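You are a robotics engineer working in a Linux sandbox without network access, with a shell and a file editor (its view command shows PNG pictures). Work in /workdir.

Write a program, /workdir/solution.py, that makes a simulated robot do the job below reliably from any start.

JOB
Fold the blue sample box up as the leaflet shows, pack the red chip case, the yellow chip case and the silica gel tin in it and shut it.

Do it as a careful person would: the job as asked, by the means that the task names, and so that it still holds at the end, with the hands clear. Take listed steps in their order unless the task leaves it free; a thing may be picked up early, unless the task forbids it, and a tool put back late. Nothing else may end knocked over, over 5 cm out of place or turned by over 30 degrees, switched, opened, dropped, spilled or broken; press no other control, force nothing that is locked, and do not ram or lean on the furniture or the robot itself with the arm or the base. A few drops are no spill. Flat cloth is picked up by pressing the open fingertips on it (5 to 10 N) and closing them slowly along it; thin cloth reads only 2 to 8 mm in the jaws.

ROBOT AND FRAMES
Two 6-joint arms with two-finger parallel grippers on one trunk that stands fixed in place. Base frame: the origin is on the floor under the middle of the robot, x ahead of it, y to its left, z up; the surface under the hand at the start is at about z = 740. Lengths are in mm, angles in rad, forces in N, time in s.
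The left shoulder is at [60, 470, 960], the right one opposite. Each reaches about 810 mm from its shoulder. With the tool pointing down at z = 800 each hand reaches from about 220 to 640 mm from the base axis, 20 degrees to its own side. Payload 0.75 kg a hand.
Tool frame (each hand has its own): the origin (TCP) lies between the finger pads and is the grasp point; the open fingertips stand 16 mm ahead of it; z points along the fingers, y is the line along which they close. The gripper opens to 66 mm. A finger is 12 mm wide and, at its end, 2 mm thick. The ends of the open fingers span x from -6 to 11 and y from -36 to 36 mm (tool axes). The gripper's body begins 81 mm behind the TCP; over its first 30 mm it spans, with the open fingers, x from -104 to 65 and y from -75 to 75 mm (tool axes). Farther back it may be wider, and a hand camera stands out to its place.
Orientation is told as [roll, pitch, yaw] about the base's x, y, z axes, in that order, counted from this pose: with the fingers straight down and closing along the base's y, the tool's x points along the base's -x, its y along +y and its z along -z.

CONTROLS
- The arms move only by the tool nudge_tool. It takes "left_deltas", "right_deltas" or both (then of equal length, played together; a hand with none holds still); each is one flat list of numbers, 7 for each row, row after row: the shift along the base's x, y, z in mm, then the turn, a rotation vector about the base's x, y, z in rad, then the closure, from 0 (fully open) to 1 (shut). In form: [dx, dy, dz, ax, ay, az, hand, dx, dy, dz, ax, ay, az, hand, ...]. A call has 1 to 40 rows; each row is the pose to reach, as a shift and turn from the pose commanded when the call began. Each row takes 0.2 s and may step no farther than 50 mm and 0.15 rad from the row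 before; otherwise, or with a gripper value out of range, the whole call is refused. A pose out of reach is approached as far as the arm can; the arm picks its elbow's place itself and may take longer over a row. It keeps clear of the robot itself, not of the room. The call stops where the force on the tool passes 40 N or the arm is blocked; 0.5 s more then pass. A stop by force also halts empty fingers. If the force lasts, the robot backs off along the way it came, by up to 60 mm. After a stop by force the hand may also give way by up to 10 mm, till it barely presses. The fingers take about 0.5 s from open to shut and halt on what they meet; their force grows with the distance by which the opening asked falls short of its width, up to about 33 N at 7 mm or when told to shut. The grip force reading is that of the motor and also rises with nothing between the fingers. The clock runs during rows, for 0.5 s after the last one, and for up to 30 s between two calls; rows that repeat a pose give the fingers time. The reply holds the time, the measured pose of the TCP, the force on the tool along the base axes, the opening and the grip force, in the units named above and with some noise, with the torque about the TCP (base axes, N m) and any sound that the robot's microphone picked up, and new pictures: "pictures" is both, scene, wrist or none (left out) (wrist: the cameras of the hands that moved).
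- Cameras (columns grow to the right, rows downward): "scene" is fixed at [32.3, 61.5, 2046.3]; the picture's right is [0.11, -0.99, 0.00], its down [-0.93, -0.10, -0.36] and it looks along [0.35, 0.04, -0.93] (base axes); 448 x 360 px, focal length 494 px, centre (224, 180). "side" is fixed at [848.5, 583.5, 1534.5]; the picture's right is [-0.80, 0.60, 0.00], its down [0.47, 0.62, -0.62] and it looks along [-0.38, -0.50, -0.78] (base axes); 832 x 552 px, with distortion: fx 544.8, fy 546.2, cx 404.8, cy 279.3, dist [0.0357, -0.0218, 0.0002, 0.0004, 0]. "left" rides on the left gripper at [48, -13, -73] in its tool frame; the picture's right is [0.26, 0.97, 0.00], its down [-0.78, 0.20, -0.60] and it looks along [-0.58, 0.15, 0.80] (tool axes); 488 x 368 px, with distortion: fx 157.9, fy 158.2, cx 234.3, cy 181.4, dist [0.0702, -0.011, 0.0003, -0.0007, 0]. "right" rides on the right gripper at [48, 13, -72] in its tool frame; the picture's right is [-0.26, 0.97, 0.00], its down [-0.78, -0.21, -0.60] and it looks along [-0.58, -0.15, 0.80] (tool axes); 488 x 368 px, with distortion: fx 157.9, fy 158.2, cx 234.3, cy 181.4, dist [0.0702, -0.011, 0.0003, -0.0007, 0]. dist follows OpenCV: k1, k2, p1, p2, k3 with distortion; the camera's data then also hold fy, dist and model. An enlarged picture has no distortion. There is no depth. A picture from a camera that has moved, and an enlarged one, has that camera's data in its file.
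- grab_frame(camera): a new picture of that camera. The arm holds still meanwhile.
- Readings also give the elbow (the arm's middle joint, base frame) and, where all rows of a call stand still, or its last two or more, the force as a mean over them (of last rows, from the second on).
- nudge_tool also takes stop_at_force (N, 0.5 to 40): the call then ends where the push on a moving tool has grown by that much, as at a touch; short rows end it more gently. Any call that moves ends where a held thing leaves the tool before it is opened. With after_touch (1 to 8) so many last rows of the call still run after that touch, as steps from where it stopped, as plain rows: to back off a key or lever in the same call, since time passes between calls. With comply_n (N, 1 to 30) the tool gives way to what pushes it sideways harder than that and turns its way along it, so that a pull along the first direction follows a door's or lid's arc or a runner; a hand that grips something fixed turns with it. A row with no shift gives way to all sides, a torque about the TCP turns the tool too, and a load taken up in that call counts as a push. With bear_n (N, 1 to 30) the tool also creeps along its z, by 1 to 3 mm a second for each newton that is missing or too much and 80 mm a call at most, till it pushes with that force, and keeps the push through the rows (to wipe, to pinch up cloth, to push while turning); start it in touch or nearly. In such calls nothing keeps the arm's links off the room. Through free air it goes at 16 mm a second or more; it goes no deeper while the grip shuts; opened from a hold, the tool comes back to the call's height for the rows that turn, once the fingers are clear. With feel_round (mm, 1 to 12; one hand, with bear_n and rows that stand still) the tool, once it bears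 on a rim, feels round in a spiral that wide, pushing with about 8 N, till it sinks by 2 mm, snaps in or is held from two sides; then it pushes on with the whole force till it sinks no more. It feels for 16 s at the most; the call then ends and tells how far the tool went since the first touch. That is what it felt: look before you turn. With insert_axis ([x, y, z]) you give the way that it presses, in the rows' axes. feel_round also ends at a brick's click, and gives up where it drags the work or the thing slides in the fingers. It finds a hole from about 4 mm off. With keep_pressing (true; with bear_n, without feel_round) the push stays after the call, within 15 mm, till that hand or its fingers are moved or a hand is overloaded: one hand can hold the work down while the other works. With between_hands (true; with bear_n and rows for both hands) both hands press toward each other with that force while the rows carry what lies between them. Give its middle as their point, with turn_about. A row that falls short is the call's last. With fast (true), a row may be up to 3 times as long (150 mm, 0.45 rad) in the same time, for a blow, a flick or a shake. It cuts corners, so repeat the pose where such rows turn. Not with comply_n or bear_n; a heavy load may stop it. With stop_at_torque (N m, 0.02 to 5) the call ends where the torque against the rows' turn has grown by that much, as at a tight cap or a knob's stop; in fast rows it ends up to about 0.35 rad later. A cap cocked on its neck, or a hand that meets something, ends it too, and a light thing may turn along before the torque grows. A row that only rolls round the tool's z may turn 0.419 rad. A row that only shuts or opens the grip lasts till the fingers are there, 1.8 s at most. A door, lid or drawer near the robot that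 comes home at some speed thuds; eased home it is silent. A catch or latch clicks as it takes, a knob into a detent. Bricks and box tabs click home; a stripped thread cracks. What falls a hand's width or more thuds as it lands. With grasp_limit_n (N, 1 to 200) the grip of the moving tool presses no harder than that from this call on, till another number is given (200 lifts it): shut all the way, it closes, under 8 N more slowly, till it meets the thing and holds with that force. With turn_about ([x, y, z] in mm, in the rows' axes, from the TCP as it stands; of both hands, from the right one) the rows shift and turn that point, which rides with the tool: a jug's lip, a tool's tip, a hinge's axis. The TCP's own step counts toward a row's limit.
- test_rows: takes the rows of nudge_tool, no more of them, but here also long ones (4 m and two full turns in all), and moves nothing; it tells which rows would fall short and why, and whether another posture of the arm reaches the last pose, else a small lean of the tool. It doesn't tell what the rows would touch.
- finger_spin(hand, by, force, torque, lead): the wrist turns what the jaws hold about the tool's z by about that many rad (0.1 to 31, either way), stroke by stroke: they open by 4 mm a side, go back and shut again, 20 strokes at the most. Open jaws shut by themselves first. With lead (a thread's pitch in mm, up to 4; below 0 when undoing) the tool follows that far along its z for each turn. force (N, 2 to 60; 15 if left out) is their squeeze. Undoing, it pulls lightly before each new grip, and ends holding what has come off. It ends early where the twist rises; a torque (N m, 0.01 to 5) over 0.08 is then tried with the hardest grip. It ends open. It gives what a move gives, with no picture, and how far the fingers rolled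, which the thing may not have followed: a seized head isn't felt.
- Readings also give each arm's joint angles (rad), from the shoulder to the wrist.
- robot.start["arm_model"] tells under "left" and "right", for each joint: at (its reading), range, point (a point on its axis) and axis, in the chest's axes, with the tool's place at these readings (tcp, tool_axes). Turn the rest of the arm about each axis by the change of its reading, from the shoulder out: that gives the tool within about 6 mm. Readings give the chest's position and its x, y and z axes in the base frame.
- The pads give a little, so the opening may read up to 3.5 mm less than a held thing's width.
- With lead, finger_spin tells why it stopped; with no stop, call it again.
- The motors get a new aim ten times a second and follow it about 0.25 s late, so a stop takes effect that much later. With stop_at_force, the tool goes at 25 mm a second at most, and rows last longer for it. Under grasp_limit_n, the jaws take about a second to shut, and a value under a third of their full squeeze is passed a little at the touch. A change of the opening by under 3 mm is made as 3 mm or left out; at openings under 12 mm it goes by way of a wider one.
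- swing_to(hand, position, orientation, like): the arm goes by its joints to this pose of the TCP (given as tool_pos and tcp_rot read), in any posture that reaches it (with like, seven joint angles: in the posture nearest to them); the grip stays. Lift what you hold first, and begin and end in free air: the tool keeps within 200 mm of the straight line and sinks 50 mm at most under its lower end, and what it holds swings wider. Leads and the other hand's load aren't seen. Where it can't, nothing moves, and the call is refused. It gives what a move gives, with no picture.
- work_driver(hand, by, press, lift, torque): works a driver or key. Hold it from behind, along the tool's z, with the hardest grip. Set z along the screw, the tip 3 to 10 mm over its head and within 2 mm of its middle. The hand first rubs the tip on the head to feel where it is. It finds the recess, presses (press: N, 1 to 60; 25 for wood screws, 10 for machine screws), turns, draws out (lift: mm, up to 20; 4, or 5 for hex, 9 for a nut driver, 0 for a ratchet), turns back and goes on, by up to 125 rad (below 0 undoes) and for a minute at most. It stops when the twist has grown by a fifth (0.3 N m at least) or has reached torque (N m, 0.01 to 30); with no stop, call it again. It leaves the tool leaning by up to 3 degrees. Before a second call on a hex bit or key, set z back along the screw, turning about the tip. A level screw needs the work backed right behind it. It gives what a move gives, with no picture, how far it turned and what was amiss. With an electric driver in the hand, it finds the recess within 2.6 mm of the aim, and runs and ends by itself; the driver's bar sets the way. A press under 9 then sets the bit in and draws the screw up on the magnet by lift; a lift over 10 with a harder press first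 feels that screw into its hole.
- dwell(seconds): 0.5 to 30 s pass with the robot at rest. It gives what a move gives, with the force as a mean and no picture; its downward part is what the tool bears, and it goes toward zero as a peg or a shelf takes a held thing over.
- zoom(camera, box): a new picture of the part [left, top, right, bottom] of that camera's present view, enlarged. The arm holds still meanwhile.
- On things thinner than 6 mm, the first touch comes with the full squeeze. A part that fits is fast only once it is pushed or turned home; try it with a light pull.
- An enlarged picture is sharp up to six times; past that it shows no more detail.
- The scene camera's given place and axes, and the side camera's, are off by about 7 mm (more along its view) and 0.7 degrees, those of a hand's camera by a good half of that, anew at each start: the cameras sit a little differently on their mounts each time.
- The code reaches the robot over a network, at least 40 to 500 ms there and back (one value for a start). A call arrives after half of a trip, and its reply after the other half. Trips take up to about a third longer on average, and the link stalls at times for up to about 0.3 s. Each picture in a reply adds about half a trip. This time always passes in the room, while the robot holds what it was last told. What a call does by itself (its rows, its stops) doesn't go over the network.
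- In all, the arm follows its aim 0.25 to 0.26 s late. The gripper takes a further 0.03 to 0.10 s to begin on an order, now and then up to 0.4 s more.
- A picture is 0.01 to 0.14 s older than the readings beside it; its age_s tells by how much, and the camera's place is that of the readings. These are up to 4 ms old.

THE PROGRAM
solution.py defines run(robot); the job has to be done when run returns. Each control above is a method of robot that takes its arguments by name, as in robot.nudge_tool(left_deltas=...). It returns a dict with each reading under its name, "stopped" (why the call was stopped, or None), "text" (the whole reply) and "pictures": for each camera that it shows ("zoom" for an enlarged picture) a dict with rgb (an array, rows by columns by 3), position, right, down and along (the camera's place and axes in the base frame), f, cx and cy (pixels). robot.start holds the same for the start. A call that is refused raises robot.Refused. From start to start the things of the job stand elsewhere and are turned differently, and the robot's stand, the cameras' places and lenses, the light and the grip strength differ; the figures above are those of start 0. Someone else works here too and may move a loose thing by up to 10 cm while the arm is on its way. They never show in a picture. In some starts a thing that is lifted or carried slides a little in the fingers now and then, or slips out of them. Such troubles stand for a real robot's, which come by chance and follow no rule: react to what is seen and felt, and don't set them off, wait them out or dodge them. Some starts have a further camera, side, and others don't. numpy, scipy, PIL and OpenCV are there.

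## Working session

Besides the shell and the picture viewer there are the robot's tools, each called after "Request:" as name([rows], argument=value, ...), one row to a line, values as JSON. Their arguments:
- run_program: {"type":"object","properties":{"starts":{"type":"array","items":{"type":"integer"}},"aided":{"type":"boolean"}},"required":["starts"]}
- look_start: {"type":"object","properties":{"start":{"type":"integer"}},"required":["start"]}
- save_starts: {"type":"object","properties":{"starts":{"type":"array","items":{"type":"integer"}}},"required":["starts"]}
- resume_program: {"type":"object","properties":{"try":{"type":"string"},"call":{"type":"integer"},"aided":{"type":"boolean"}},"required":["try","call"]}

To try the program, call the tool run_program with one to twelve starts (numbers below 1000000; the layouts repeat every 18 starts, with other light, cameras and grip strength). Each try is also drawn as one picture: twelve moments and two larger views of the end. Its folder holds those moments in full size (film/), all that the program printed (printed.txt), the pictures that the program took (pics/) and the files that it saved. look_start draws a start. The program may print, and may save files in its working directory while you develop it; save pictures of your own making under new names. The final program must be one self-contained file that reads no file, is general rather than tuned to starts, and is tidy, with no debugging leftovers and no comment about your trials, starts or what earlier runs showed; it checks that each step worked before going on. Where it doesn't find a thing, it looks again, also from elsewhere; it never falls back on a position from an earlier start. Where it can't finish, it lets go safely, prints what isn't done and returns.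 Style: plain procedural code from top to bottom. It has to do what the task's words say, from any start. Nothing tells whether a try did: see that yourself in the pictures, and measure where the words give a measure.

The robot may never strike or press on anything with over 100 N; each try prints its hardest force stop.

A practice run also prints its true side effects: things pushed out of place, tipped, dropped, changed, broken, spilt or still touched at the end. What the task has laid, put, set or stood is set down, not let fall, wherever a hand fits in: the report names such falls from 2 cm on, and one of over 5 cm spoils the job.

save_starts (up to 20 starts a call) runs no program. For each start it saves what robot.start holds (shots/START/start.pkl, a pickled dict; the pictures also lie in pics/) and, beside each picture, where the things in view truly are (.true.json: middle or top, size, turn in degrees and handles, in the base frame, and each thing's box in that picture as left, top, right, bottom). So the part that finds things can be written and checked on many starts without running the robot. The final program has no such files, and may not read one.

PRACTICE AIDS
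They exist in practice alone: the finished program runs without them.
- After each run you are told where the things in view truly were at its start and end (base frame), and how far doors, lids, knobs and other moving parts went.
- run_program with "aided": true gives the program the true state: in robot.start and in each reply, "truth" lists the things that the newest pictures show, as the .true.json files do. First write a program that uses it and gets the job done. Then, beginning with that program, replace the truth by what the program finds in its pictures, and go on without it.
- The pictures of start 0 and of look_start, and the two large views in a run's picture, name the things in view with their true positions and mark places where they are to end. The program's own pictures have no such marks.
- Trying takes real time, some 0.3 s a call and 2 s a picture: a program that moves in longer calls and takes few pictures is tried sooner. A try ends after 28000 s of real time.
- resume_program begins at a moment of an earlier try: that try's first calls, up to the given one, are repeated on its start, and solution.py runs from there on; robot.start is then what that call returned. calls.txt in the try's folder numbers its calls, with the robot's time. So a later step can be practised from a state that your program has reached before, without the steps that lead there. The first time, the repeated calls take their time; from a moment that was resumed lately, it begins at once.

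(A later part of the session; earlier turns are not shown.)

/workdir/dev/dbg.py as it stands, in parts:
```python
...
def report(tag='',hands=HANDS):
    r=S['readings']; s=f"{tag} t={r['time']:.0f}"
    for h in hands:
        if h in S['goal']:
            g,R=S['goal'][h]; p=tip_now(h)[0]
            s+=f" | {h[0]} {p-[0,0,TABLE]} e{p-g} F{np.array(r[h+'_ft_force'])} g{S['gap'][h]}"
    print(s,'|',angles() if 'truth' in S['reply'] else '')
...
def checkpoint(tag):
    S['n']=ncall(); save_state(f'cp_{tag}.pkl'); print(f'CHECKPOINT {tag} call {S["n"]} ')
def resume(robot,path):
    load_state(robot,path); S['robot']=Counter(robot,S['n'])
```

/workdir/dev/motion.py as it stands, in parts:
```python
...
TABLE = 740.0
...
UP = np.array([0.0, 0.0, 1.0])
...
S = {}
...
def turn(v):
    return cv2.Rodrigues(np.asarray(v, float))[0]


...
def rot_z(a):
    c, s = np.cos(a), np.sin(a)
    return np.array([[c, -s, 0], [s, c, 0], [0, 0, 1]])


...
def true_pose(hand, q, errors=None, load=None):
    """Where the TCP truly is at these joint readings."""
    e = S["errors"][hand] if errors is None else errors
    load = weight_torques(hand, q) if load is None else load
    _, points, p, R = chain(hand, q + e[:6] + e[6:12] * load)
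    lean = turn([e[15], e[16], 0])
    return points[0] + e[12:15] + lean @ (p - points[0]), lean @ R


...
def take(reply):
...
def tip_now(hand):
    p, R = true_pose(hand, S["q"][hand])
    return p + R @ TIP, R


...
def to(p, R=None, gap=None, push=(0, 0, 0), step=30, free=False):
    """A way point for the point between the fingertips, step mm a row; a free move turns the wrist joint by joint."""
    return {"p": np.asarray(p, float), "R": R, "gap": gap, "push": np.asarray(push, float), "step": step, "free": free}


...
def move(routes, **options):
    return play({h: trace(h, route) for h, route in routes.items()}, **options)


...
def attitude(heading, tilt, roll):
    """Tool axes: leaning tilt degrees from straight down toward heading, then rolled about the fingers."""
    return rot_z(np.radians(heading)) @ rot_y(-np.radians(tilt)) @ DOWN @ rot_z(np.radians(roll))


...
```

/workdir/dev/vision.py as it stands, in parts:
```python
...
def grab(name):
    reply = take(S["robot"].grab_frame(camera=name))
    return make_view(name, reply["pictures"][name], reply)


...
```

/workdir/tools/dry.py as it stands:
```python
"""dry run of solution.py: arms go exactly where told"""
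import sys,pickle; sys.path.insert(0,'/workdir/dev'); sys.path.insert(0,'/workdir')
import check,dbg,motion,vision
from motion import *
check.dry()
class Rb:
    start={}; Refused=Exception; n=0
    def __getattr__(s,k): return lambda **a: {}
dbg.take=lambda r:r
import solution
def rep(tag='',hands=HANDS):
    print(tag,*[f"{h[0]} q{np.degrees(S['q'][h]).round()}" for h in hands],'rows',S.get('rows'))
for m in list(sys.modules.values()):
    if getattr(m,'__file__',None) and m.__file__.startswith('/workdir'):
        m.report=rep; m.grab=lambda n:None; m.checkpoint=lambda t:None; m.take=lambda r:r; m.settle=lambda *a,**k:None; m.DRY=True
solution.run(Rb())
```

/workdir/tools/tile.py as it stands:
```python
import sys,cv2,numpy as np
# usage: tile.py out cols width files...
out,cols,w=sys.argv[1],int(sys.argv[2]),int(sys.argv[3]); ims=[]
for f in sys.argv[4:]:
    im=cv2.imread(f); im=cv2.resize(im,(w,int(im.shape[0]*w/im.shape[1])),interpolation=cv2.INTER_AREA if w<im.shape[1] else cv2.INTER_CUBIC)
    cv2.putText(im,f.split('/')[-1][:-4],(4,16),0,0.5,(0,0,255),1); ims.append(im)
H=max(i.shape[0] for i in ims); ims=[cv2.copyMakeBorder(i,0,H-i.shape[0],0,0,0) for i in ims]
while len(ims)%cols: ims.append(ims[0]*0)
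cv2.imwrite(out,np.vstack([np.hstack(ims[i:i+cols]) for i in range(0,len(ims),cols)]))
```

Request:
resume_program(try="008_start0", call=15, aided=true)

```text
start 0: the program ran to its end; ended at 92 s after 19 calls; force stops 0; side effects: none; picture: runs/020_start0/film.png
truly, at the start (base frame, mm): blue sample box middle [434.0, 20.0, 741.0], turned -3.0 degrees; red chip case middle [616.0, -199.0, 749.0], turned -67.0 degrees; blue sample box inside top [434.0, 22.0, 743.0], turned -3.0 degrees; yellow chip case middle [430.0, -234.0, 749.0], turned 151.0 degrees; silica gel tin middle [633.0, 447.0, 748.0], turned -105.0 degrees; blue sample box left front ear middle [322.0, -87.0, 741.0], turned to -0.0 degrees (shut 90.0, open 0.0); blue sample box left lid wing middle [347.0, 247.0, 741.0], turned to 0.0 degrees (shut 90.0, open 0.0); blue sample box wall top middle [428.0, -121.0, 741.0], turned to -0.0 degrees (shut 90.0, open 0.0); blue sample box inner wall middle [426.0, -149.0, 741.0], turned to -0.0 degrees (shut 90.0, open 0.0); blue sample box front wall middle [429.0, -92.0, 741.0], turned to -0.0 degrees (shut 90.0, open 0.0); blue sample box left back ear middle [332.0, 137.0, 741.0], turned to 0.0 degrees (shut 90.0, open 0.0); blue sample box lid middle [443.0, 239.0, 741.0], turned to 0.0 degrees (shut 90.0, open 0.0); blue sample box back wall middle [439.0, 132.0, 741.0], turned to -0.0 degrees (shut 90.0, open 0.0); blue sample box left side middle [327.0, 25.0, 741.0], turned to -0.0 degrees (shut 90.0, open 0.0); blue sample box lid flap middle [448.0, 342.0, 741.0], turned to 0.0 degrees (shut 90.0, open 0.0); blue sample box right lid wing middle [540.0, 238.0, 741.0], turned to 0.0 degrees (shut 90.0, open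 0.0)
truly, at the end (base frame, mm): blue sample box middle [429.0, 18.0, 742.0], turned -3.0 degrees; red chip case middle [616.0, -199.0, 749.0], turned -67.0 degrees; blue sample box inside top [429.0, 19.0, 743.0], turned -3.0 degrees; yellow chip case middle [430.0, -234.0, 749.0], turned 151.0 degrees; silica gel tin middle [633.0, 447.0, 748.0], turned -105.0 degrees; blue sample box left back ear middle [328.0, 135.0, 742.0], turned to 0.0 degrees (shut 90.0, open 0.0); blue sample box front wall middle [423.0, -94.0, 742.0], turned to 0.0 degrees (shut 90.0, open 0.0); blue sample box wall top middle [422.0, -123.0, 742.0], turned to -0.0 degrees (shut 90.0, open 0.0); blue sample box inner wall middle [420.0, -152.0, 742.0], turned to -0.0 degrees (shut 90.0, open 0.0); blue sample box left lid wing middle [343.0, 245.0, 742.0], turned to 0.0 degrees (shut 90.0, open 0.0); blue sample box back wall middle [434.0, 130.0, 742.0], turned to -0.0 degrees (shut 90.0, open 0.0); blue sample box right front ear middle [530.0, -100.0, 742.0], turned to 0.0 degrees (shut 90.0, open 0.0); blue sample box left side middle [322.0, 23.0, 742.0], turned to -0.0 degrees (shut 90.0, open 0.0); blue sample box left front ear middle [316.0, -89.0, 742.0], turned to 0.0 degrees (shut 90.0, open 0.0); blue sample box right side middle [536.0, 12.0, 742.0], turned to 0.0 degrees (shut 90.0, open 0.0); blue sample box lid middle [440.0, 237.0, 742.0], turned to 0.0 degrees (shut 90.0, open 0.0)
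truly, parts that move: blue sample box left front ear turns from 90 (shut) to 0 (open) degrees: -0 at the start, -0 to -0 on the way, 0 at the end; blue sample box left lid wing turns from 90 (shut) to 0 (open) degrees: 0 at the start, 0 to 0 on the way, 0 at the end; blue sample box wall top turns from 90 (shut) to 0 (open) degrees: -0 at the start, -0 to -0 on the way, -0 at the end; blue sample box inner wall turns from 90 (shut) to 0 (open) degrees: -0 at the start, -0 to -0 on the way, -0 at the end; blue sample box front wall turns from 90 (shut) to 0 (open) degrees: -0 at the start, -0 to -0 on the way, 0 at the end; blue sample box left back ear turns from 90 (shut) to 0 (open) degrees: 0 at the start, 0 to 0 on the way, 0 at the end; blue sample box lid turns from 90 (shut) to 0 (open) degrees: 0 at the start, 0 to 0 on the way, 0 at the end; blue sample box back wall turns from 90 (shut) to 0 (open) degrees: -0 at the start, -0 to -0 on the way, -0 at the end
 t=57 | l [435.8 113.3   5. ] e[-1.   0.9  0. ] F[-3.8  2.8 20.5] g29.4 | r [428.9 -44.2   4.9] e[-1.6 -0.7 -0.1] F[-3.9 -4.6 12.5] g65.9 | [434.0, 20.0, 741.0]-3.0 t0 
[ -1.6 -66.8   4.9]
v -70 t=59 | r [428.  -49.3   4.8] e[-2.3 -1.8 -0.2] F[-1.   3.7  6.9] g65.9 | [434.0, 20.0, 741.0]-3.0 t0 
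[ -2.3 -71.9   4.8]
v -73 t=61 | r [427.8 -50.4   4.2] e[-2.5  0.1 -0.8] F[-1.1  4.5  8.7] g65.9 | [434.0, 20.0, 741.0]-3.0 t0 
[ -2.5 -73.    4.2]
v -76 t=63 | r [427.8 -52.5   3.9] e[-2.3  1.  -1.1] F[2.6 6.3 5.6] g65.9 | [434.0, 20.0, 741.0]-3.0 t0 
[ -2.4 -75.1   3.9]
v -79 t=65 | r [426.5 -53.9   3.2] e[-3.5  2.6 -1.8] F[-0.5  8.2  7.3] g65.9 | [434.0, 19.0, 741.0]-3.0 t0 
[ -3.6 -76.6   3.2]
v -82 t=68 | r [425.  -54.8   4.2] e[-4.9  4.7 -0.8] F[2.7 8.7 4.5] g65.9 | [433.0, 19.0, 741.0]-3.0 t0 
[ -5.1 -77.5   4.2]
 t=74 | l [329.9 145.2   3.6] e[-0.   0.5 -0.4] F[-0.4 -0.2  9.6] g65.6 | r [427.3 -53.2   3.5] e[-2.9 -0.7 -1.5] F[-1.5 -2.1 19.6] g65.1 | [434.0, 20.0, 741.0]-2.0 t0 
[-108.1  118.5    3.6]
g 62 t=76 | l [330.5 145.5   3.8] e[ 0.5  0.8 -0.2] F[1.3 0.4 2.9] g61.6 | [434.0, 20.0, 741.0]-2.0 t0 
[-107.5  118.8    3.8] 0.6
g 58 t=78 | l [330.6 145.2   3.6] e[ 0.6  0.5 -0.4] F[ 1.7 -0.6  5.1] g57.8 | [434.0, 20.0, 741.0]-2.0 t0 
[-107.4  118.5    3.6] 0.2
g 54 t=80 | l [330.7 146.1   3.3] e[ 0.8  1.4 -0.7] F[ 0.2 -1.   3.5] g54.0 | [434.0, 20.0, 741.0]-2.0 t0 
[-107.3  119.4    3.3] 0.4
g 50 t=82 | l [330.6 145.9   3.5] e[ 0.7  1.2 -0.5] F[ 1.2 -0.2  2.7] g51.0 | [433.0, 20.0, 741.0]-1.0 t0 
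[-107.4  119.3    3.5] 0.3
g 46 t=84 | l [330.8 146.3   3.4] e[ 0.9  1.6 -0.6] F[-0.3  0.2  3.2] g45.4 | [433.0, 20.0, 741.0]-1.0 t0 
[-107.2  119.6    3.4] 0.4
g 42 t=86 | l [330.  146.    3.3] e[ 0.   1.3 -0.7] F[1.5 0.1 6.3] g42.4 | [433.0, 20.0, 742.0]-1.0 t0 
[-108.   119.3    3.3] 0.3
CHECKPOINT c0 call 32 
lifted t=92 | l [330.4 144.6  38.8] e[ 0.5 -0.  -1.2] F[ 0.7 -0.5 -1.7] g42.4 | r [430.9 -52.8  51.5] e[ 0.8 -0.3  1.5] F[ 2.2  1.3 -0.3] g65.9 | [429.0, 18.0, 742.0]-3.0 t0 
CHECKPOINT c1 call 34
```

```bash
cd /workdir; python3 tools/tile.py view/a.png 2 500 runs/020_start0/pics/*zoom.png
cat > solution.py <<'EOF'
import sys,pickle,time; sys.path.insert(0,'/workdir/dev')
from check import *
from setup_ import *
def B(u,v,z): return rot_z(S['box'][2])@[u,v,z]+[S['box'][0],S['box'][1],TABLE]
def A(h,t,r): return rot_z(S['box'][2])@attitude(h,t,r)
def where(h): return rot_z(-S['box'][2])@(tip_now(h)[0]-B(0,0,0))
def gf(h): return S.get('readings',{}).get(h+'_grip_force')
def run(robot):
    resume(robot,'/workdir/runs/008_start0/cp_cal.pkl')
    U,V=rot_z(S['box'][2]).T[:2]
    move({'left':[to(B(0,90,80),A(-90,35,0),30,free=True),to(B(0,90,12),step=15),to(B(0,90,5),push=(0,0,-20),step=4)],
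          'right':[to(B(2,-69,80),A(90,30,0),66,free=True),to(B(2,-69,12),step=15),to(B(2,-69,5),push=(0,0,-10),step=4),to(B(2,-76,4),push=-3*V-12*UP,step=1)]}); report(''); print(where('right'))
    move({'right':[to(B(2,-75,3),push=-12*UP,step=1)]}); report(''); print(where('right'))
    move({'right':[to(B(2,-75,3),gap=40,push=-12*UP,step=1)]},rest=4,grasp_limit_n=12); report('pinch'); print(where('right'),gf('right'))
    S['robot'].zoom(camera='right',box=[130,90,340,230]); grab('scene')
    move({'left':[to(B(0,90,5),step=4),to(B(0,90,120),step=15)]})
    for z in (10,30,60):
        move({'right':[to(B(2,-75,z),step=5)]}); report('lift',['right']); print(gf('right'))
    take(S['robot'].dwell(seconds=20)); report('20s',['right'])
    checkpoint('c1')
EOF
python3 tools/dry.py | grep -v '^\[' | grep -i 'close\|reach\|error'
```

```text
(no output)
```

View /workdir/view/a.png

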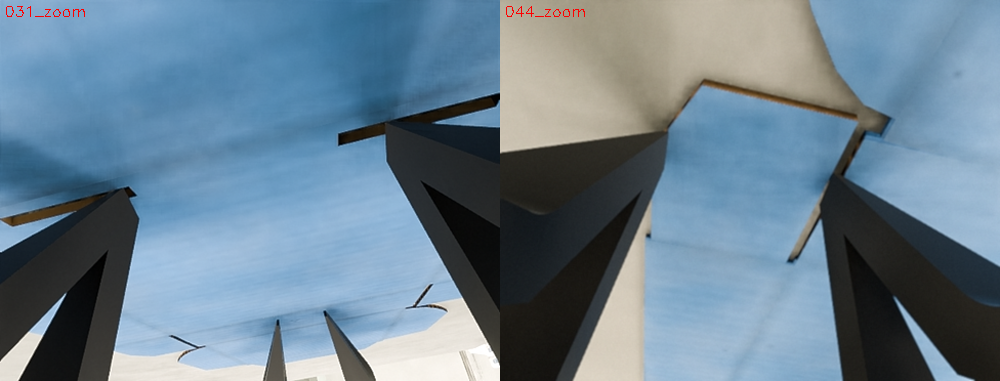

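Request:
resume_program(try="008_start0", call=15, aided=true)

```text
start 0: the program ran to its end; ended at 100 s after 10 calls; force stops 0; side effects: flat box is still touched; picture: runs/021_start0/film.png
truly, at the start (base frame, mm): blue sample box middle [434.0, 20.0, 741.0], turned -3.0 degrees; red chip case middle [616.0, -199.0, 749.0], turned -67.0 degrees; blue sample box inside top [434.0, 22.0, 743.0], turned -3.0 degrees; yellow chip case middle [430.0, -234.0, 749.0], turned 151.0 degrees; silica gel tin middle [633.0, 447.0, 748.0], turned -105.0 degrees; blue sample box left front ear middle [322.0, -87.0, 741.0], turned to -0.0 degrees (shut 90.0, open 0.0); blue sample box left lid wing middle [347.0, 247.0, 741.0], turned to 0.0 degrees (shut 90.0, open 0.0); blue sample box wall top middle [428.0, -121.0, 741.0], turned to -0.0 degrees (shut 90.0, open 0.0); blue sample box inner wall middle [426.0, -149.0, 741.0], turned to -0.0 degrees (shut 90.0, open 0.0); blue sample box front wall middle [429.0, -92.0, 741.0], turned to -0.0 degrees (shut 90.0, open 0.0); blue sample box left back ear middle [332.0, 137.0, 741.0], turned to 0.0 degrees (shut 90.0, open 0.0); blue sample box lid middle [443.0, 239.0, 741.0], turned to 0.0 degrees (shut 90.0, open 0.0); blue sample box back wall middle [439.0, 132.0, 741.0], turned to -0.0 degrees (shut 90.0, open 0.0); blue sample box left side middle [327.0, 25.0, 741.0], turned to -0.0 degrees (shut 90.0, open 0.0); blue sample box lid flap middle [448.0, 342.0, 741.0], turned to 0.0 degrees (shut 90.0, open 0.0); blue sample box right lid wing middle [540.0, 238.0, 741.0], turned to 0.0 degrees (shut 90.0, open 0.0)
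truly, at the end (base frame, mm): blue sample box middle [435.0, 18.0, 786.0], turned -2.0 degrees; red chip case middle [616.0, -199.0, 749.0], turned -67.0 degrees; blue sample box inside top [435.0, 20.0, 787.0], turned -2.0 degrees; yellow chip case middle [430.0, -234.0, 749.0], turned 151.0 degrees; silica gel tin middle [633.0, 447.0, 748.0], turned -105.0 degrees; blue sample box front wall middle [431.0, -93.0, 803.0], turned to 0.0 degrees (shut 90.0, open 0.0); blue sample box wall top middle [429.0, -122.0, 807.0], turned to -0.0 degrees (shut 90.0, open 0.0); blue sample box inner wall middle [428.0, -150.0, 811.0], turned to -0.0 degrees (shut 90.0, open 0.0); blue sample box back wall middle [440.0, 129.0, 769.0], turned to 0.9 degrees (shut 90.0, open 0.0); blue sample box right front ear middle [538.0, -98.0, 803.0], turned to 0.0 degrees (shut 90.0, open 0.0); blue sample box left front ear middle [324.0, -89.0, 802.0], turned to 0.0 degrees (shut 90.0, open 0.0); blue sample box right side middle [542.0, 13.0, 786.0], turned to 0.1 degrees (shut 90.0, open 0.0); blue sample box left side middle [328.0, 22.0, 785.0], turned to 0.0 degrees (shut 90.0, open 0.0); blue sample box left back ear middle [333.0, 133.0, 768.0], turned to 0.0 degrees (shut 90.0, open 0.0); blue sample box right back ear middle [547.0, 124.0, 769.0], turned to 0.0 degrees (shut 90.0, open 0.0); blue sample box lid middle [444.0, 235.0, 756.0], turned to 1.1 degrees (shut 90.0, open 0.0)
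truly, parts that move: blue sample box left front ear turns from 90 (shut) to 0 (open) degrees: -0 at the start, -0 to -0 on the way, 0 at the end; blue sample box left lid wing turns from 90 (shut) to 0 (open) degrees: 0 at the start, 0 to 0 on the way, 0 at the end; blue sample box wall top turns from 90 (shut) to 0 (open) degrees: -0 at the start, -0 to -0 on the way, -0 at the end; blue sample box inner wall turns from 90 (shut) to 0 (open) degrees: -0 at the start, -0 to -0 on the way, -0 at the end; blue sample box front wall turns from 90 (shut) to 0 (open) degrees: -0 at the start, -0 to -0 on the way, 0 at the end; blue sample box left back ear turns from 90 (shut) to 0 (open) degrees: 0 at the start, 0 to 0 on the way, 0 at the end; blue sample box lid turns from 90 (shut) to 0 (open) degrees: 0 at the start, 0 to 1.1 on the way, 1.1 at the end; blue sample box back wall turns from 90 (shut) to 0 (open) degrees: -0 at the start, -0 to 0.9 on the way, 0.9 at the end
 t=58 | l [435.9 112.9   5.2] e[-0.9  0.5  0.2] F[-0.1 -0.4 17.7] g29.4 | r [430.  -53.    3.1] e[-2.1  0.6 -0.9] F[0.6 4.7 7. ] g65.9 | [434.0, 20.0, 741.0]-3.0 t0 
[ -0.1 -75.5   3.1]
 t=60 | l [436.  113.    5.1] e[-0.7  0.6  0.1] F[ 0.7  0.  17.2] g29.4 | r [430.2 -52.7   3. ] e[-1.9 -0.2 -0. ] F[-0.6 -1.4 13.1] g65.9 | [434.0, 20.0, 741.0]-3.0 t0 
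[  0.1 -75.2   3. ]
pinch t=67 | l [435.6 112.9   5.2] e[-1.1  0.5  0.2] F[-1.   0.4 17.3] g29.4 | r [433.3 -52.9   3.1] e[ 1.1 -0.3  0.1] F[1.2 1.4 8.8] g57.8 | [434.0, 20.0, 741.0]-3.0 t0 
[  3.1 -75.3   3.1] 9.9
lift t=75 | r [431.9 -53.4   9.6] e[-0.2 -0.8 -0.4] F[-0.6  0.3 -1.3] g51.8 | [436.0, 19.0, 747.0]-2.0 t1 
10.0
lift t=77 | r [431.7 -53.8  28.3] e[-0.4 -1.2 -1.7] F[ 0.5  0.4 -2.1] g51.8 | [435.0, 19.0, 761.0]-2.0 t4 lid=1
9.6
lift t=80 | r [431.2 -54.1  58.3] e[-0.9 -1.5 -1.7] F[ 0.   1.7 -1.6] g51.8 | [435.0, 17.0, 784.0]-2.0 t8 bwall=1 lid=1
9.7
20s t=100 | r [431.6 -53.7  60.3] e[-0.6 -1.1  0.3] F[ 0.1 -0.2 -0.9] g51.8 | [435.0, 18.0, 786.0]-2.0 t9 bwall=1 lid=1
CHECKPOINT c1 call 25
```

```bash
cd /workdir
cat > solution.py <<'EOF'
import sys,pickle,time; sys.path.insert(0,'/workdir/dev')
from check import *
from setup_ import *
def B(u,v,z): return rot_z(S['box'][2])@[u,v,z]+[S['box'][0],S['box'][1],TABLE]
def A(h,t,r): return rot_z(S['box'][2])@attitude(h,t,r)
def where(h): return rot_z(-S['box'][2])@(tip_now(h)[0]-B(0,0,0))
def run(robot):
    resume(robot,'/workdir/runs/021_start0/cp_c1.pkl')
    U,V=rot_z(S['box'][2]).T[:2]
    for s,out,along in ((-1,25,30),(1,8,42)):
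        R=turn(V*np.radians(out)*s)@A(-90,along,0); y=R[:,1]*np.sign(R[:,1]@U)*s
        F=lambda u,z,v=-35: B(s*u,v,z)-33*y
        def at(a,r=38):
            t=np.radians(a); return F(81.5+r*np.cos(t)+1.5*np.sin(t),1.35+r*np.sin(t)-1.5*np.cos(t))
        move({'right':[to(B(2,-75,45),step=8)],'left':[to(F(145,130),R,66,free=True),to(F(145,22),step=20)]}); report('beside')
        u0=132.7-18*np.tan(np.radians(out))
        move({'left':[to(F(u0,22),push=-s*6*U,step=3)]}); report('touch')
        rows={'left':[],'right':[]}
        for k in range(1,9):
            z=45-42*k/8; h=41-5*k/8; t=np.arcsin((h-(z-3)*41/42)/51.2)
            rows['right'].append(to(B(2,-75,z),push=-22*UP*(k/8)**2+s*4*U,step=10))
            rows['left'].append(to(F(u0-51.2*(1-np.cos(t)),h-18),push=-s*8*U+3*UP,step=10))
        move(rows); report('down')
        if s<0: grab('scene')
        for a in (60,90,110,125) if s<0 else (115,):
            move({'right':[to(B(2,-75,3),push=-24*UP)],'left':[to(at(b),step=8,push=5*(-s*U*np.sin(np.radians(b))+UP*np.cos(np.radians(b)))) for b in np.arange(max(a-40,50) if s<0 else 50,a+1,5)]},rest=2); report(f'to {a}',['left'])
            move({'left':[to(at(b),step=8) for b in np.arange(a,max(a-50,30)-1,-10)]}); report('   back',['left'])
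        take(S['robot'].dwell(seconds=20)); report('20s',[])
        move({'left':[to(F(120,120),step=20)]})
        checkpoint(f's{s}')
EOF
python3 tools/dry.py | grep -v '^\['
```

```text
beside l q[ 63.  33. 106. -22.   2. -10.] r q[ 40.  40.  86.  37.  38. -69.] rows 17
touch l q[ 61.  34. 104. -20.   2. -14.] r q[ 40.  40.  86.  37.  38. -69.] rows 29
down l q[ 60.  36. 102. -18.   2. -16.] r q[ 40.  45.  86.  41.  34. -74.] rows 48
to 60 l q[ 59.  34. 101. -16.   4. -19.] rows 57
   back l q[ 60.  35. 103. -18.   2. -16.] rows 67
   CLOSE {'hands': (11, 'f1/d405', 9)}
to 90 l q[ 57.  35.  98.  -5.   7. -32.] rows 82
   CLOSE {'hands': (11, 'f1/d405', 1)}
   back l q[ 60.  35. 102. -10.   3. -25.] rows 94
   CLOSE {'hands': (2, 'f1/d405', 10)}
to 110 l q[ 55.  36.  95.   4.   8. -42.] rows 110
   CLOSE {'hands': (2, 'f1/d405', 0)}
   back l q[ 58.  34. 100.   0.   5. -36.] rows 122
   CLOSE {'hands': (2, 'f1/d405', 6)}
to 125 l q[ 54.  37.  94.  10.   9. -49.] rows 138
   CLOSE {'hands': (2, 'f1/d405', 3)}
   back l q[ 57.  34.  99.   7.   7. -43.] rows 150
20s rows 150
REACH left [544. -17. 857.] 21.9 [ 0.6  1.2  0.3  0.7  1.4 -0.9]
REACH left [544. -17. 839.] 23.3 [ 0.6  1.2  0.3  0.7  1.3 -0.9]
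REACH left [544. -17. 821.] 38.8 [ 0.6  1.2  0.3  0.8  1.3 -1. ]
REACH left [544. -17. 803.] 58.7 [ 0.6  1.2  0.3  0.8  1.2 -1. ]
REACH left [544. -17. 785.] 80.1 [ 0.6  1.2  0.3  0.8  1.2 -1.1]
REACH left [544. -17. 767.] 102.3 [ 0.6  1.2  0.3  0.8  1.2 -1.1]
   CLOSE {'hands': (0, 'f1/d405', 1)}
beside l q[ 34.  70.  17.  45.  68. -62.] r q[ 40.  40.  86.  37.  38. -70.] rows 179
touch l q[ 34.  65.  47.  54.  50. -82.] r q[ 40.  40.  86.  37.  38. -70.] rows 219
down l q[ 35.  62.  53.  56.  47. -85.] r q[ 40.  45.  86.  41.  34. -75.] rows 238
to 115 l q[ 38.  52.  71.  62.  41. -91.] rows 258
   back l q[ 36.  57.  60.  58.  45. -87.] rows 270
20s rows 270
```

```bash
cd /workdir; cat > solution.py <<'EOF'
import sys,pickle,time; sys.path.insert(0,'/workdir/dev')
from check import *
from setup_ import *
def B(u,v,z): return rot_z(S['box'][2])@[u,v,z]+[S['box'][0],S['box'][1],TABLE]
def A(h,t,r): return rot_z(S['box'][2])@attitude(h,t,r)
def where(h): return rot_z(-S['box'][2])@(tip_now(h)[0]-B(0,0,0))
def run(robot):
    resume(robot,'/workdir/runs/008_start0/cp_cal.pkl')
    U,V=rot_z(S['box'][2]).T[:2]
    move({'left':[to(B(0,90,80),A(-90,35,0),30,free=True),to(B(0,90,12),step=15),to(B(0,90,5),push=(0,0,-20),step=4)],
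          'right':[to(B(2,-69,80),A(90,30,180),66,free=True),to(B(2,-69,12),step=15),to(B(2,-69,5),push=(0,0,-10),step=4),to(B(2,-76,4),push=-3*V-12*UP,step=1)]}); report(''); print(where('right'))
    move({'right':[to(B(2,-75,3),push=-12*UP,step=1),to(B(2,-75,3),gap=40,push=-12*UP,step=1)]},rest=4,grasp_limit_n=14); report('pinch'); print(where('right'))
    move({'left':[to(B(0,90,5),step=4),to(B(0,90,120),step=15)]})
    move({'right':[to(B(2,-75,3),step=4),to(B(2,-75,30),step=8)]})
    S['box'][:3]=405,40,0;U,V=rot_z(S['box'][2]).T[:2]
    move({'right':[to(B(0,-75,45),A(90,30,180),step=8)]}); report('moved')
    checkpoint('pinched')
    for s,out,along in ((-1,30,0),(1,8,42)):
        R=turn(V*np.radians(out)*s)@A(-90,along,180); y=R[:,1]*np.sign(R[:,1]@U)*s
        F=lambda u,z,v=-35: B(s*u,v,z)-33*y
        def at(a,r=38):
            t=np.radians(a); return F(81.5+r*np.cos(t)+1.5*np.sin(t),1.35+r*np.sin(t)-1.5*np.cos(t))
        move({'right':[to(B(0,-75,45),step=8)],'left':[to(F(145,80),R,66,free=True),to(F(145,22),step=20)]}); report('beside')
        u0=132.7-18*np.tan(np.radians(out))
        move({'left':[to(F(u0,22),push=-s*6*U,step=3)]}); report('touch')
        rows={'left':[],'right':[]}
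        for k in range(1,9):
            z=45-42*k/8; h=41-5*k/8; t=np.arcsin((h-(z-3)*41/42)/51.2)
            rows['right'].append(to(B(0,-75,z),push=-22*UP*(k/8)**2+s*4*U,step=10))
            rows['left'].append(to(F(u0-51.2*(1-np.cos(t)),h-18),push=-s*8*U+3*UP,step=10))
        move(rows); report('down')
        if s<0: grab('scene')
        for a in (60,90,110,125) if s<0 else (115,):
            move({'right':[to(B(0,-75,3),push=-24*UP)],'left':[to(at(b),step=8,push=5*(-s*U*np.sin(np.radians(b))+UP*np.cos(np.radians(b)))) for b in np.arange(max(a-40,50) if s<0 else 50,a+1,5)]},rest=2); report(f'to {a}',['left'])
            move({'left':[to(at(b),step=8) for b in np.arange(a,max(a-50,30)-1,-10)]}); report('   back',['left'])
        take(S['robot'].dwell(seconds=20)); report('20s',[])
        move({'left':[to(F(120,80),step=20)]})
        checkpoint(f's{s}')
EOF
python3 tools/dry.py | grep -v '^\['
```

```text
 l q[  31.   41.   97.   59.   35. -103.] r q[ 39.  44.  88.  43.  33. 103.] rows 38
pinch l q[  31.   41.   97.   59.   35. -103.] r q[ 39.  45.  88.  43.  33. 103.] rows 47
moved l q[ 31.  27.  95.  46.  45. -86.] r q[ 43.  39.  90.  39.  36. 109.] rows 92
   CLOSE {'l-stand': (0, 'rail', 27)}
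beside l q[ 76.  39.  89. 145. -54.  12.] r q[ 43.  39.  90.  39.  36. 109.] rows 125
   CLOSE {'l-stand': (0, 'rail', 2)}
touch l q[ 73.  40.  87. 145. -53.  10.] r q[ 43.  39.  90.  39.  36. 109.] rows 138
   CLOSE {'l-stand': (11, 'rail', 0)}
down l q[ 71.  41.  85. 145. -52.   8.] r q[ 43.  44.  89.  44.  32. 103.] rows 157
to 60 l q[ 71.  40.  85. 146. -54.   6.] rows 166
   back l q[ 72.  41.  86. 145. -53.   9.] rows 176
to 90 l q[ 68.  40.  83. 147. -54.   3.] rows 191
   back l q[ 72.  41.  86. 145. -53.   8.] rows 203
to 110 l q[ 67.  41.  81. 147. -54.   1.] rows 219
   back l q[ 71.  40.  85. 146. -54.   6.] rows 231
to 125 l q[ 66.  42.  80. 147. -54.  -0.] rows 247
   back l q[ 69.  40.  84. 147. -54.   4.] rows 259
20s rows 259
beside l q[ 33.  62.  51.  51.  54. 105.] r q[ 43.  39.  90.  40.  36. 108.] rows 286
touch l q[ 34.  59.  57.  53.  51. 103.] r q[ 43.  39.  90.  40.  36. 108.] rows 296
down l q[ 35.  57.  63.  54.  48. 100.] r q[ 43.  44.  89.  44.  32. 103.] rows 315
to 115 l q[38. 48. 78. 59. 43. 96.] rows 335
   back l q[ 36.  53.  69.  55.  47. 100.] rows 347
20s rows 347
```

```bash
cd /workdir; sed -i 's/((-1,30,0),(1,8,42))/((-1,14,0),(1,8,42))/; s/A(-90,along,180)/A(-90,along,0 if s<0 else 180)/' solution.py; python3 tools/dry.py | grep -v '^\[' | grep -i 'close\|reach\|beside'
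```

```text
beside l q[ 69.  42.  81. -13.  51.  -9.] r q[ 43.  39.  90.  39.  36. 109.] rows 107
   CLOSE {'hands': (9, 'd405/rail', 8)}
   CLOSE {'hands': (10, 'd405/rail', 0)}
   CLOSE {'hands': (11, 'd405/rail', 3)}
   CLOSE {'hands': (10, 'd405/rail', 0)}
   CLOSE {'hands': (11, 'd405/rail', 6)}
   CLOSE {'hands': (4, 'f1/cam', 10)}
   CLOSE {'hands': (4, 'f1/cam', 1)}
   CLOSE {'hands': (2, 'f1/cam', 10)}
   CLOSE {'hands': (2, 'f1/cam', 1)}
   CLOSE {'hands': (0, 'f2/cam', 12)}
beside l q[ 33.  62.  51.  51.  54. 105.] r q[ 43.  39.  90.  40.  36. 108.] rows 280
```

Request:
resume_program(try="008_start0", call=15, aided=true)

```text
start 0: the program ran to its end; ended at 184 s after 28 calls; force stops 0; side effects: flat box front is still touched; picture: runs/022_start0/film.png
truly, at the start (base frame, mm): blue sample box middle [434.0, 20.0, 741.0], turned -3.0 degrees; red chip case middle [616.0, -199.0, 749.0], turned -67.0 degrees; blue sample box inside top [434.0, 22.0, 743.0], turned -3.0 degrees; yellow chip case middle [430.0, -234.0, 749.0], turned 151.0 degrees; silica gel tin middle [633.0, 447.0, 748.0], turned -105.0 degrees; blue sample box left front ear middle [322.0, -87.0, 741.0], turned to -0.0 degrees (shut 90.0, open 0.0); blue sample box left lid wing middle [347.0, 247.0, 741.0], turned to 0.0 degrees (shut 90.0, open 0.0); blue sample box wall top middle [428.0, -121.0, 741.0], turned to -0.0 degrees (shut 90.0, open 0.0); blue sample box inner wall middle [426.0, -149.0, 741.0], turned to -0.0 degrees (shut 90.0, open 0.0); blue sample box front wall middle [429.0, -92.0, 741.0], turned to -0.0 degrees (shut 90.0, open 0.0); blue sample box left back ear middle [332.0, 137.0, 741.0], turned to 0.0 degrees (shut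 90.0, open 0.0); blue sample box lid middle [443.0, 239.0, 741.0], turned to 0.0 degrees (shut 90.0, open 0.0); blue sample box back wall middle [439.0, 132.0, 741.0], turned to -0.0 degrees (shut 90.0, open 0.0); blue sample box left side middle [327.0, 25.0, 741.0], turned to -0.0 degrees (shut 90.0, open 0.0); blue sample box lid flap middle [448.0, 342.0, 741.0], turned to 0.0 degrees (shut 90.0, open 0.0); blue sample box right lid wing middle [540.0, 238.0, 741.0], turned to 0.0 degrees (shut 90.0, open 0.0)
truly, at the end (base frame, mm): blue sample box middle [414.0, 35.0, 742.0], turned -4.0 degrees; red chip case middle [616.0, -199.0, 749.0], turned -67.0 degrees; blue sample box inside top [414.0, 37.0, 743.0], turned -4.0 degrees; yellow chip case middle [430.0, -234.0, 749.0], turned 151.0 degrees; silica gel tin middle [633.0, 447.0, 748.0], turned -105.0 degrees; blue sample box front wall middle [407.0, -77.0, 741.0], turned to -0.0 degrees (shut 90.0, open 0.0); blue sample box wall top middle [406.0, -106.0, 741.0], turned to 0.2 degrees (shut 90.0, open 0.0); blue sample box inner wall middle [404.0, -134.0, 742.0], turned to 0.1 degrees (shut 90.0, open 0.0); blue sample box right front ear middle [514.0, -84.0, 743.0], turned to 1.2 degrees (shut 90.0, open 0.0); blue sample box left front ear middle [302.0, -71.0, 749.0], turned to 0.3 degrees (shut 90.0, open 0.0); blue sample box right side middle [521.0, 28.0, 742.0], turned to 1.2 degrees (shut 90.0, open 0.0); blue sample box left side middle [309.0, 42.0, 749.0], turned to 17.8 degrees (shut 90.0, open 0.0); blue sample box back wall middle [421.0, 147.0, 742.0], turned to -0.0 degrees (shut 90.0, open 0.0); blue sample box right back ear middle [528.0, 140.0, 742.0], turned to 0.9 degrees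 (shut 90.0, open 0.0); blue sample box left back ear middle [316.0, 153.0, 749.0], turned to 0.0 degrees (shut 90.0, open 0.0); blue sample box lid middle [428.0, 254.0, 742.0], turned to 0.0 degrees (shut 90.0, open 0.0)
truly, parts that move: blue sample box left front ear turns from 90 (shut) to 0 (open) degrees: -0 at the start, -0 to 0.4 on the way, 0.3 at the end; blue sample box left lid wing turns from 90 (shut) to 0 (open) degrees: 0 at the start, 0 to 0 on the way, 0 at the end; blue sample box wall top turns from 90 (shut) to 0 (open) degrees: -0 at the start, -0 to 0.2 on the way, 0.2 at the end; blue sample box inner wall turns from 90 (shut) to 0 (open) degrees: -0 at the start, -0 to 0.1 on the way, 0.1 at the end; blue sample box front wall turns from 90 (shut) to 0 (open) degrees: -0 at the start, -0 to 2.5 on the way, -0 at the end; blue sample box left back ear turns from 90 (shut) to 0 (open) degrees: 0 at the start, 0 to 0 on the way, 0 at the end; blue sample box lid turns from 90 (shut) to 0 (open) degrees: 0 at the start, 0 to 0.8 on the way, 0 at the end; blue sample box back wall turns from 90 (shut) to 0 (open) degrees: -0 at the start, -2.2 to 1 on the way, -0 at the end
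all=1 lside=18 rbear=1 rfear=1 rside=1
   CLOSE {'hands': (9, 'd405/wrist', 0)}
   back t=100 | l [329.6  -1.2  46.7] e[ 4.1 -6.2 14.1] F[ 1.  -1.8 -0.4] g65.9 | [429.0, 32.0, 741.0]-4.0 t0 fwall=1 lside=18 rbear=1 rfear=1 rside=1
   CLOSE {'hands': (10, 'd405/wrist', 9)}
to 110 t=104 | l [384.2   8.9  57.4] e[17.1  3.9 11.8] F[-0.2 -0.6 -1.2] g65.9 | [429.0, 32.0, 741.0]-4.0 t0 fwall=1 lside=18 rbear=1 rfear=1 rside=1
   CLOSE {'hands': (3, 'd405/wrist', 0)}
   back t=107 | l [337.4  -0.6  53.8] e[ 2.2 -5.6 12.3] F[-1.   1.3 -0.8] g65.9 | [429.0, 32.0, 741.0]-4.0 t0 fwall=1 lside=18 rbear=1 rfear=1 rside=1
   CLOSE {'hands': (2, 'd405/wrist', 9)}
to 125 t=110 | l [391.4   9.1  51.5] e[15.4  4.1 10.2] F[-2.2  4.3 -0.1] g65.9 | [429.0, 33.0, 741.0]-4.0 t0 fwall=1 lside=18 rbear=1 rfear=1 rside=1
   CLOSE {'hands': (1, 'd405/wrist', 1)}
   back t=114 | l [346.8  -0.7  57.3] e[ 2.6 -5.7 11.6] F[ 0.7 -0.6 -0.5] g65.9 | [429.0, 33.0, 741.0]-4.0 t0 fwall=1 lside=18 rbear=1 rfear=1 rside=1
20s t=134 | [429.0, 33.0, 741.0]-4.0 t0 fwall=1 lside=18 rbear=1 rfear=1 rside=1
CHECKPOINT s-1 call 35 
   CLOSE {'hands': (0, 'f2/cam', 10)}
STOPPED stopped in row 21 (left hand): the arm was blocked (hand on the other arm); the commanded pose is now the measured one
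beside t=141 | l [397.8 -53.5 110.6] e[-119.6  -58.5   84. ] F[ 4.5 -7.2  4.2] g65.9 | r [435.2 -53.7  54.7] e[ 30.2 -18.7   9.7] F[ 0.8  1.2 -2.5] g42.9 | [425.0, 29.0, 742.0]-3.0 t0 fwall=1 lside=18 rbear=1 rfear=1 rside=1
   CLOSE {'hands': (0, 'f2/cam', 13)}
touch t=153 | l [427.1 -74.4  86. ] e[-75.4 -79.4  59.4] F[-10.6  -5.4  22.9] g65.9 | r [452.8 -80.   38.6] e[ 47.8 -45.   -6.4] F[ 14.1   0.4 -21.1] g40.5 | [425.0, 29.0, 742.0]-3.0 t0 fwall=1 lside=18 rbear=1 rfear=1 rside=1
   CLOSE {'hands': (0, 'f2/f1', 2)}
down t=159 | l [419.6 -55.4  51.6] e[-68.1 -60.4  29. ] F[-7.9 -5.   6.3] g65.9 | r [443.6 -63.    5.8] e[ 38.6 -28.    2.8] F[11.9  0.7  8.8] g42.4 | [423.0, 34.0, 742.0]-2.0 t0 lside=18 rbear=1 rfear=1 rside=1
   CLOSE {'hands': (0, 'f2/f1', 4)}
to 115 t=161 | l [408.4 -53.1  52.5] e[-30.7 -58.1  11.4] F[1.1 2.9 1.2] g65.1 | [415.0, 35.0, 742.0]-3.0 t0 lside=18 rbear=1 rfear=1 rside=1
   CLOSE {'hands': (0, 'f2/cam', 2)}
   back t=162 | l [408.5 -53.1  52.4] e[-62.7 -58.1  12.6] F[-2.1  5.4 -0.7] g65.1 | [415.0, 35.0, 742.0]-3.0 t0 lside=18 rbear=1 rfear=1 rside=1
20s t=183 | [414.0, 35.0, 742.0]-4.0 t0 lside=18 rbear=1 rfear=1 rside=1
   CLOSE {'hands': (0, 'f2/cam', 1)}
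CHECKPOINT s1 call 43
```

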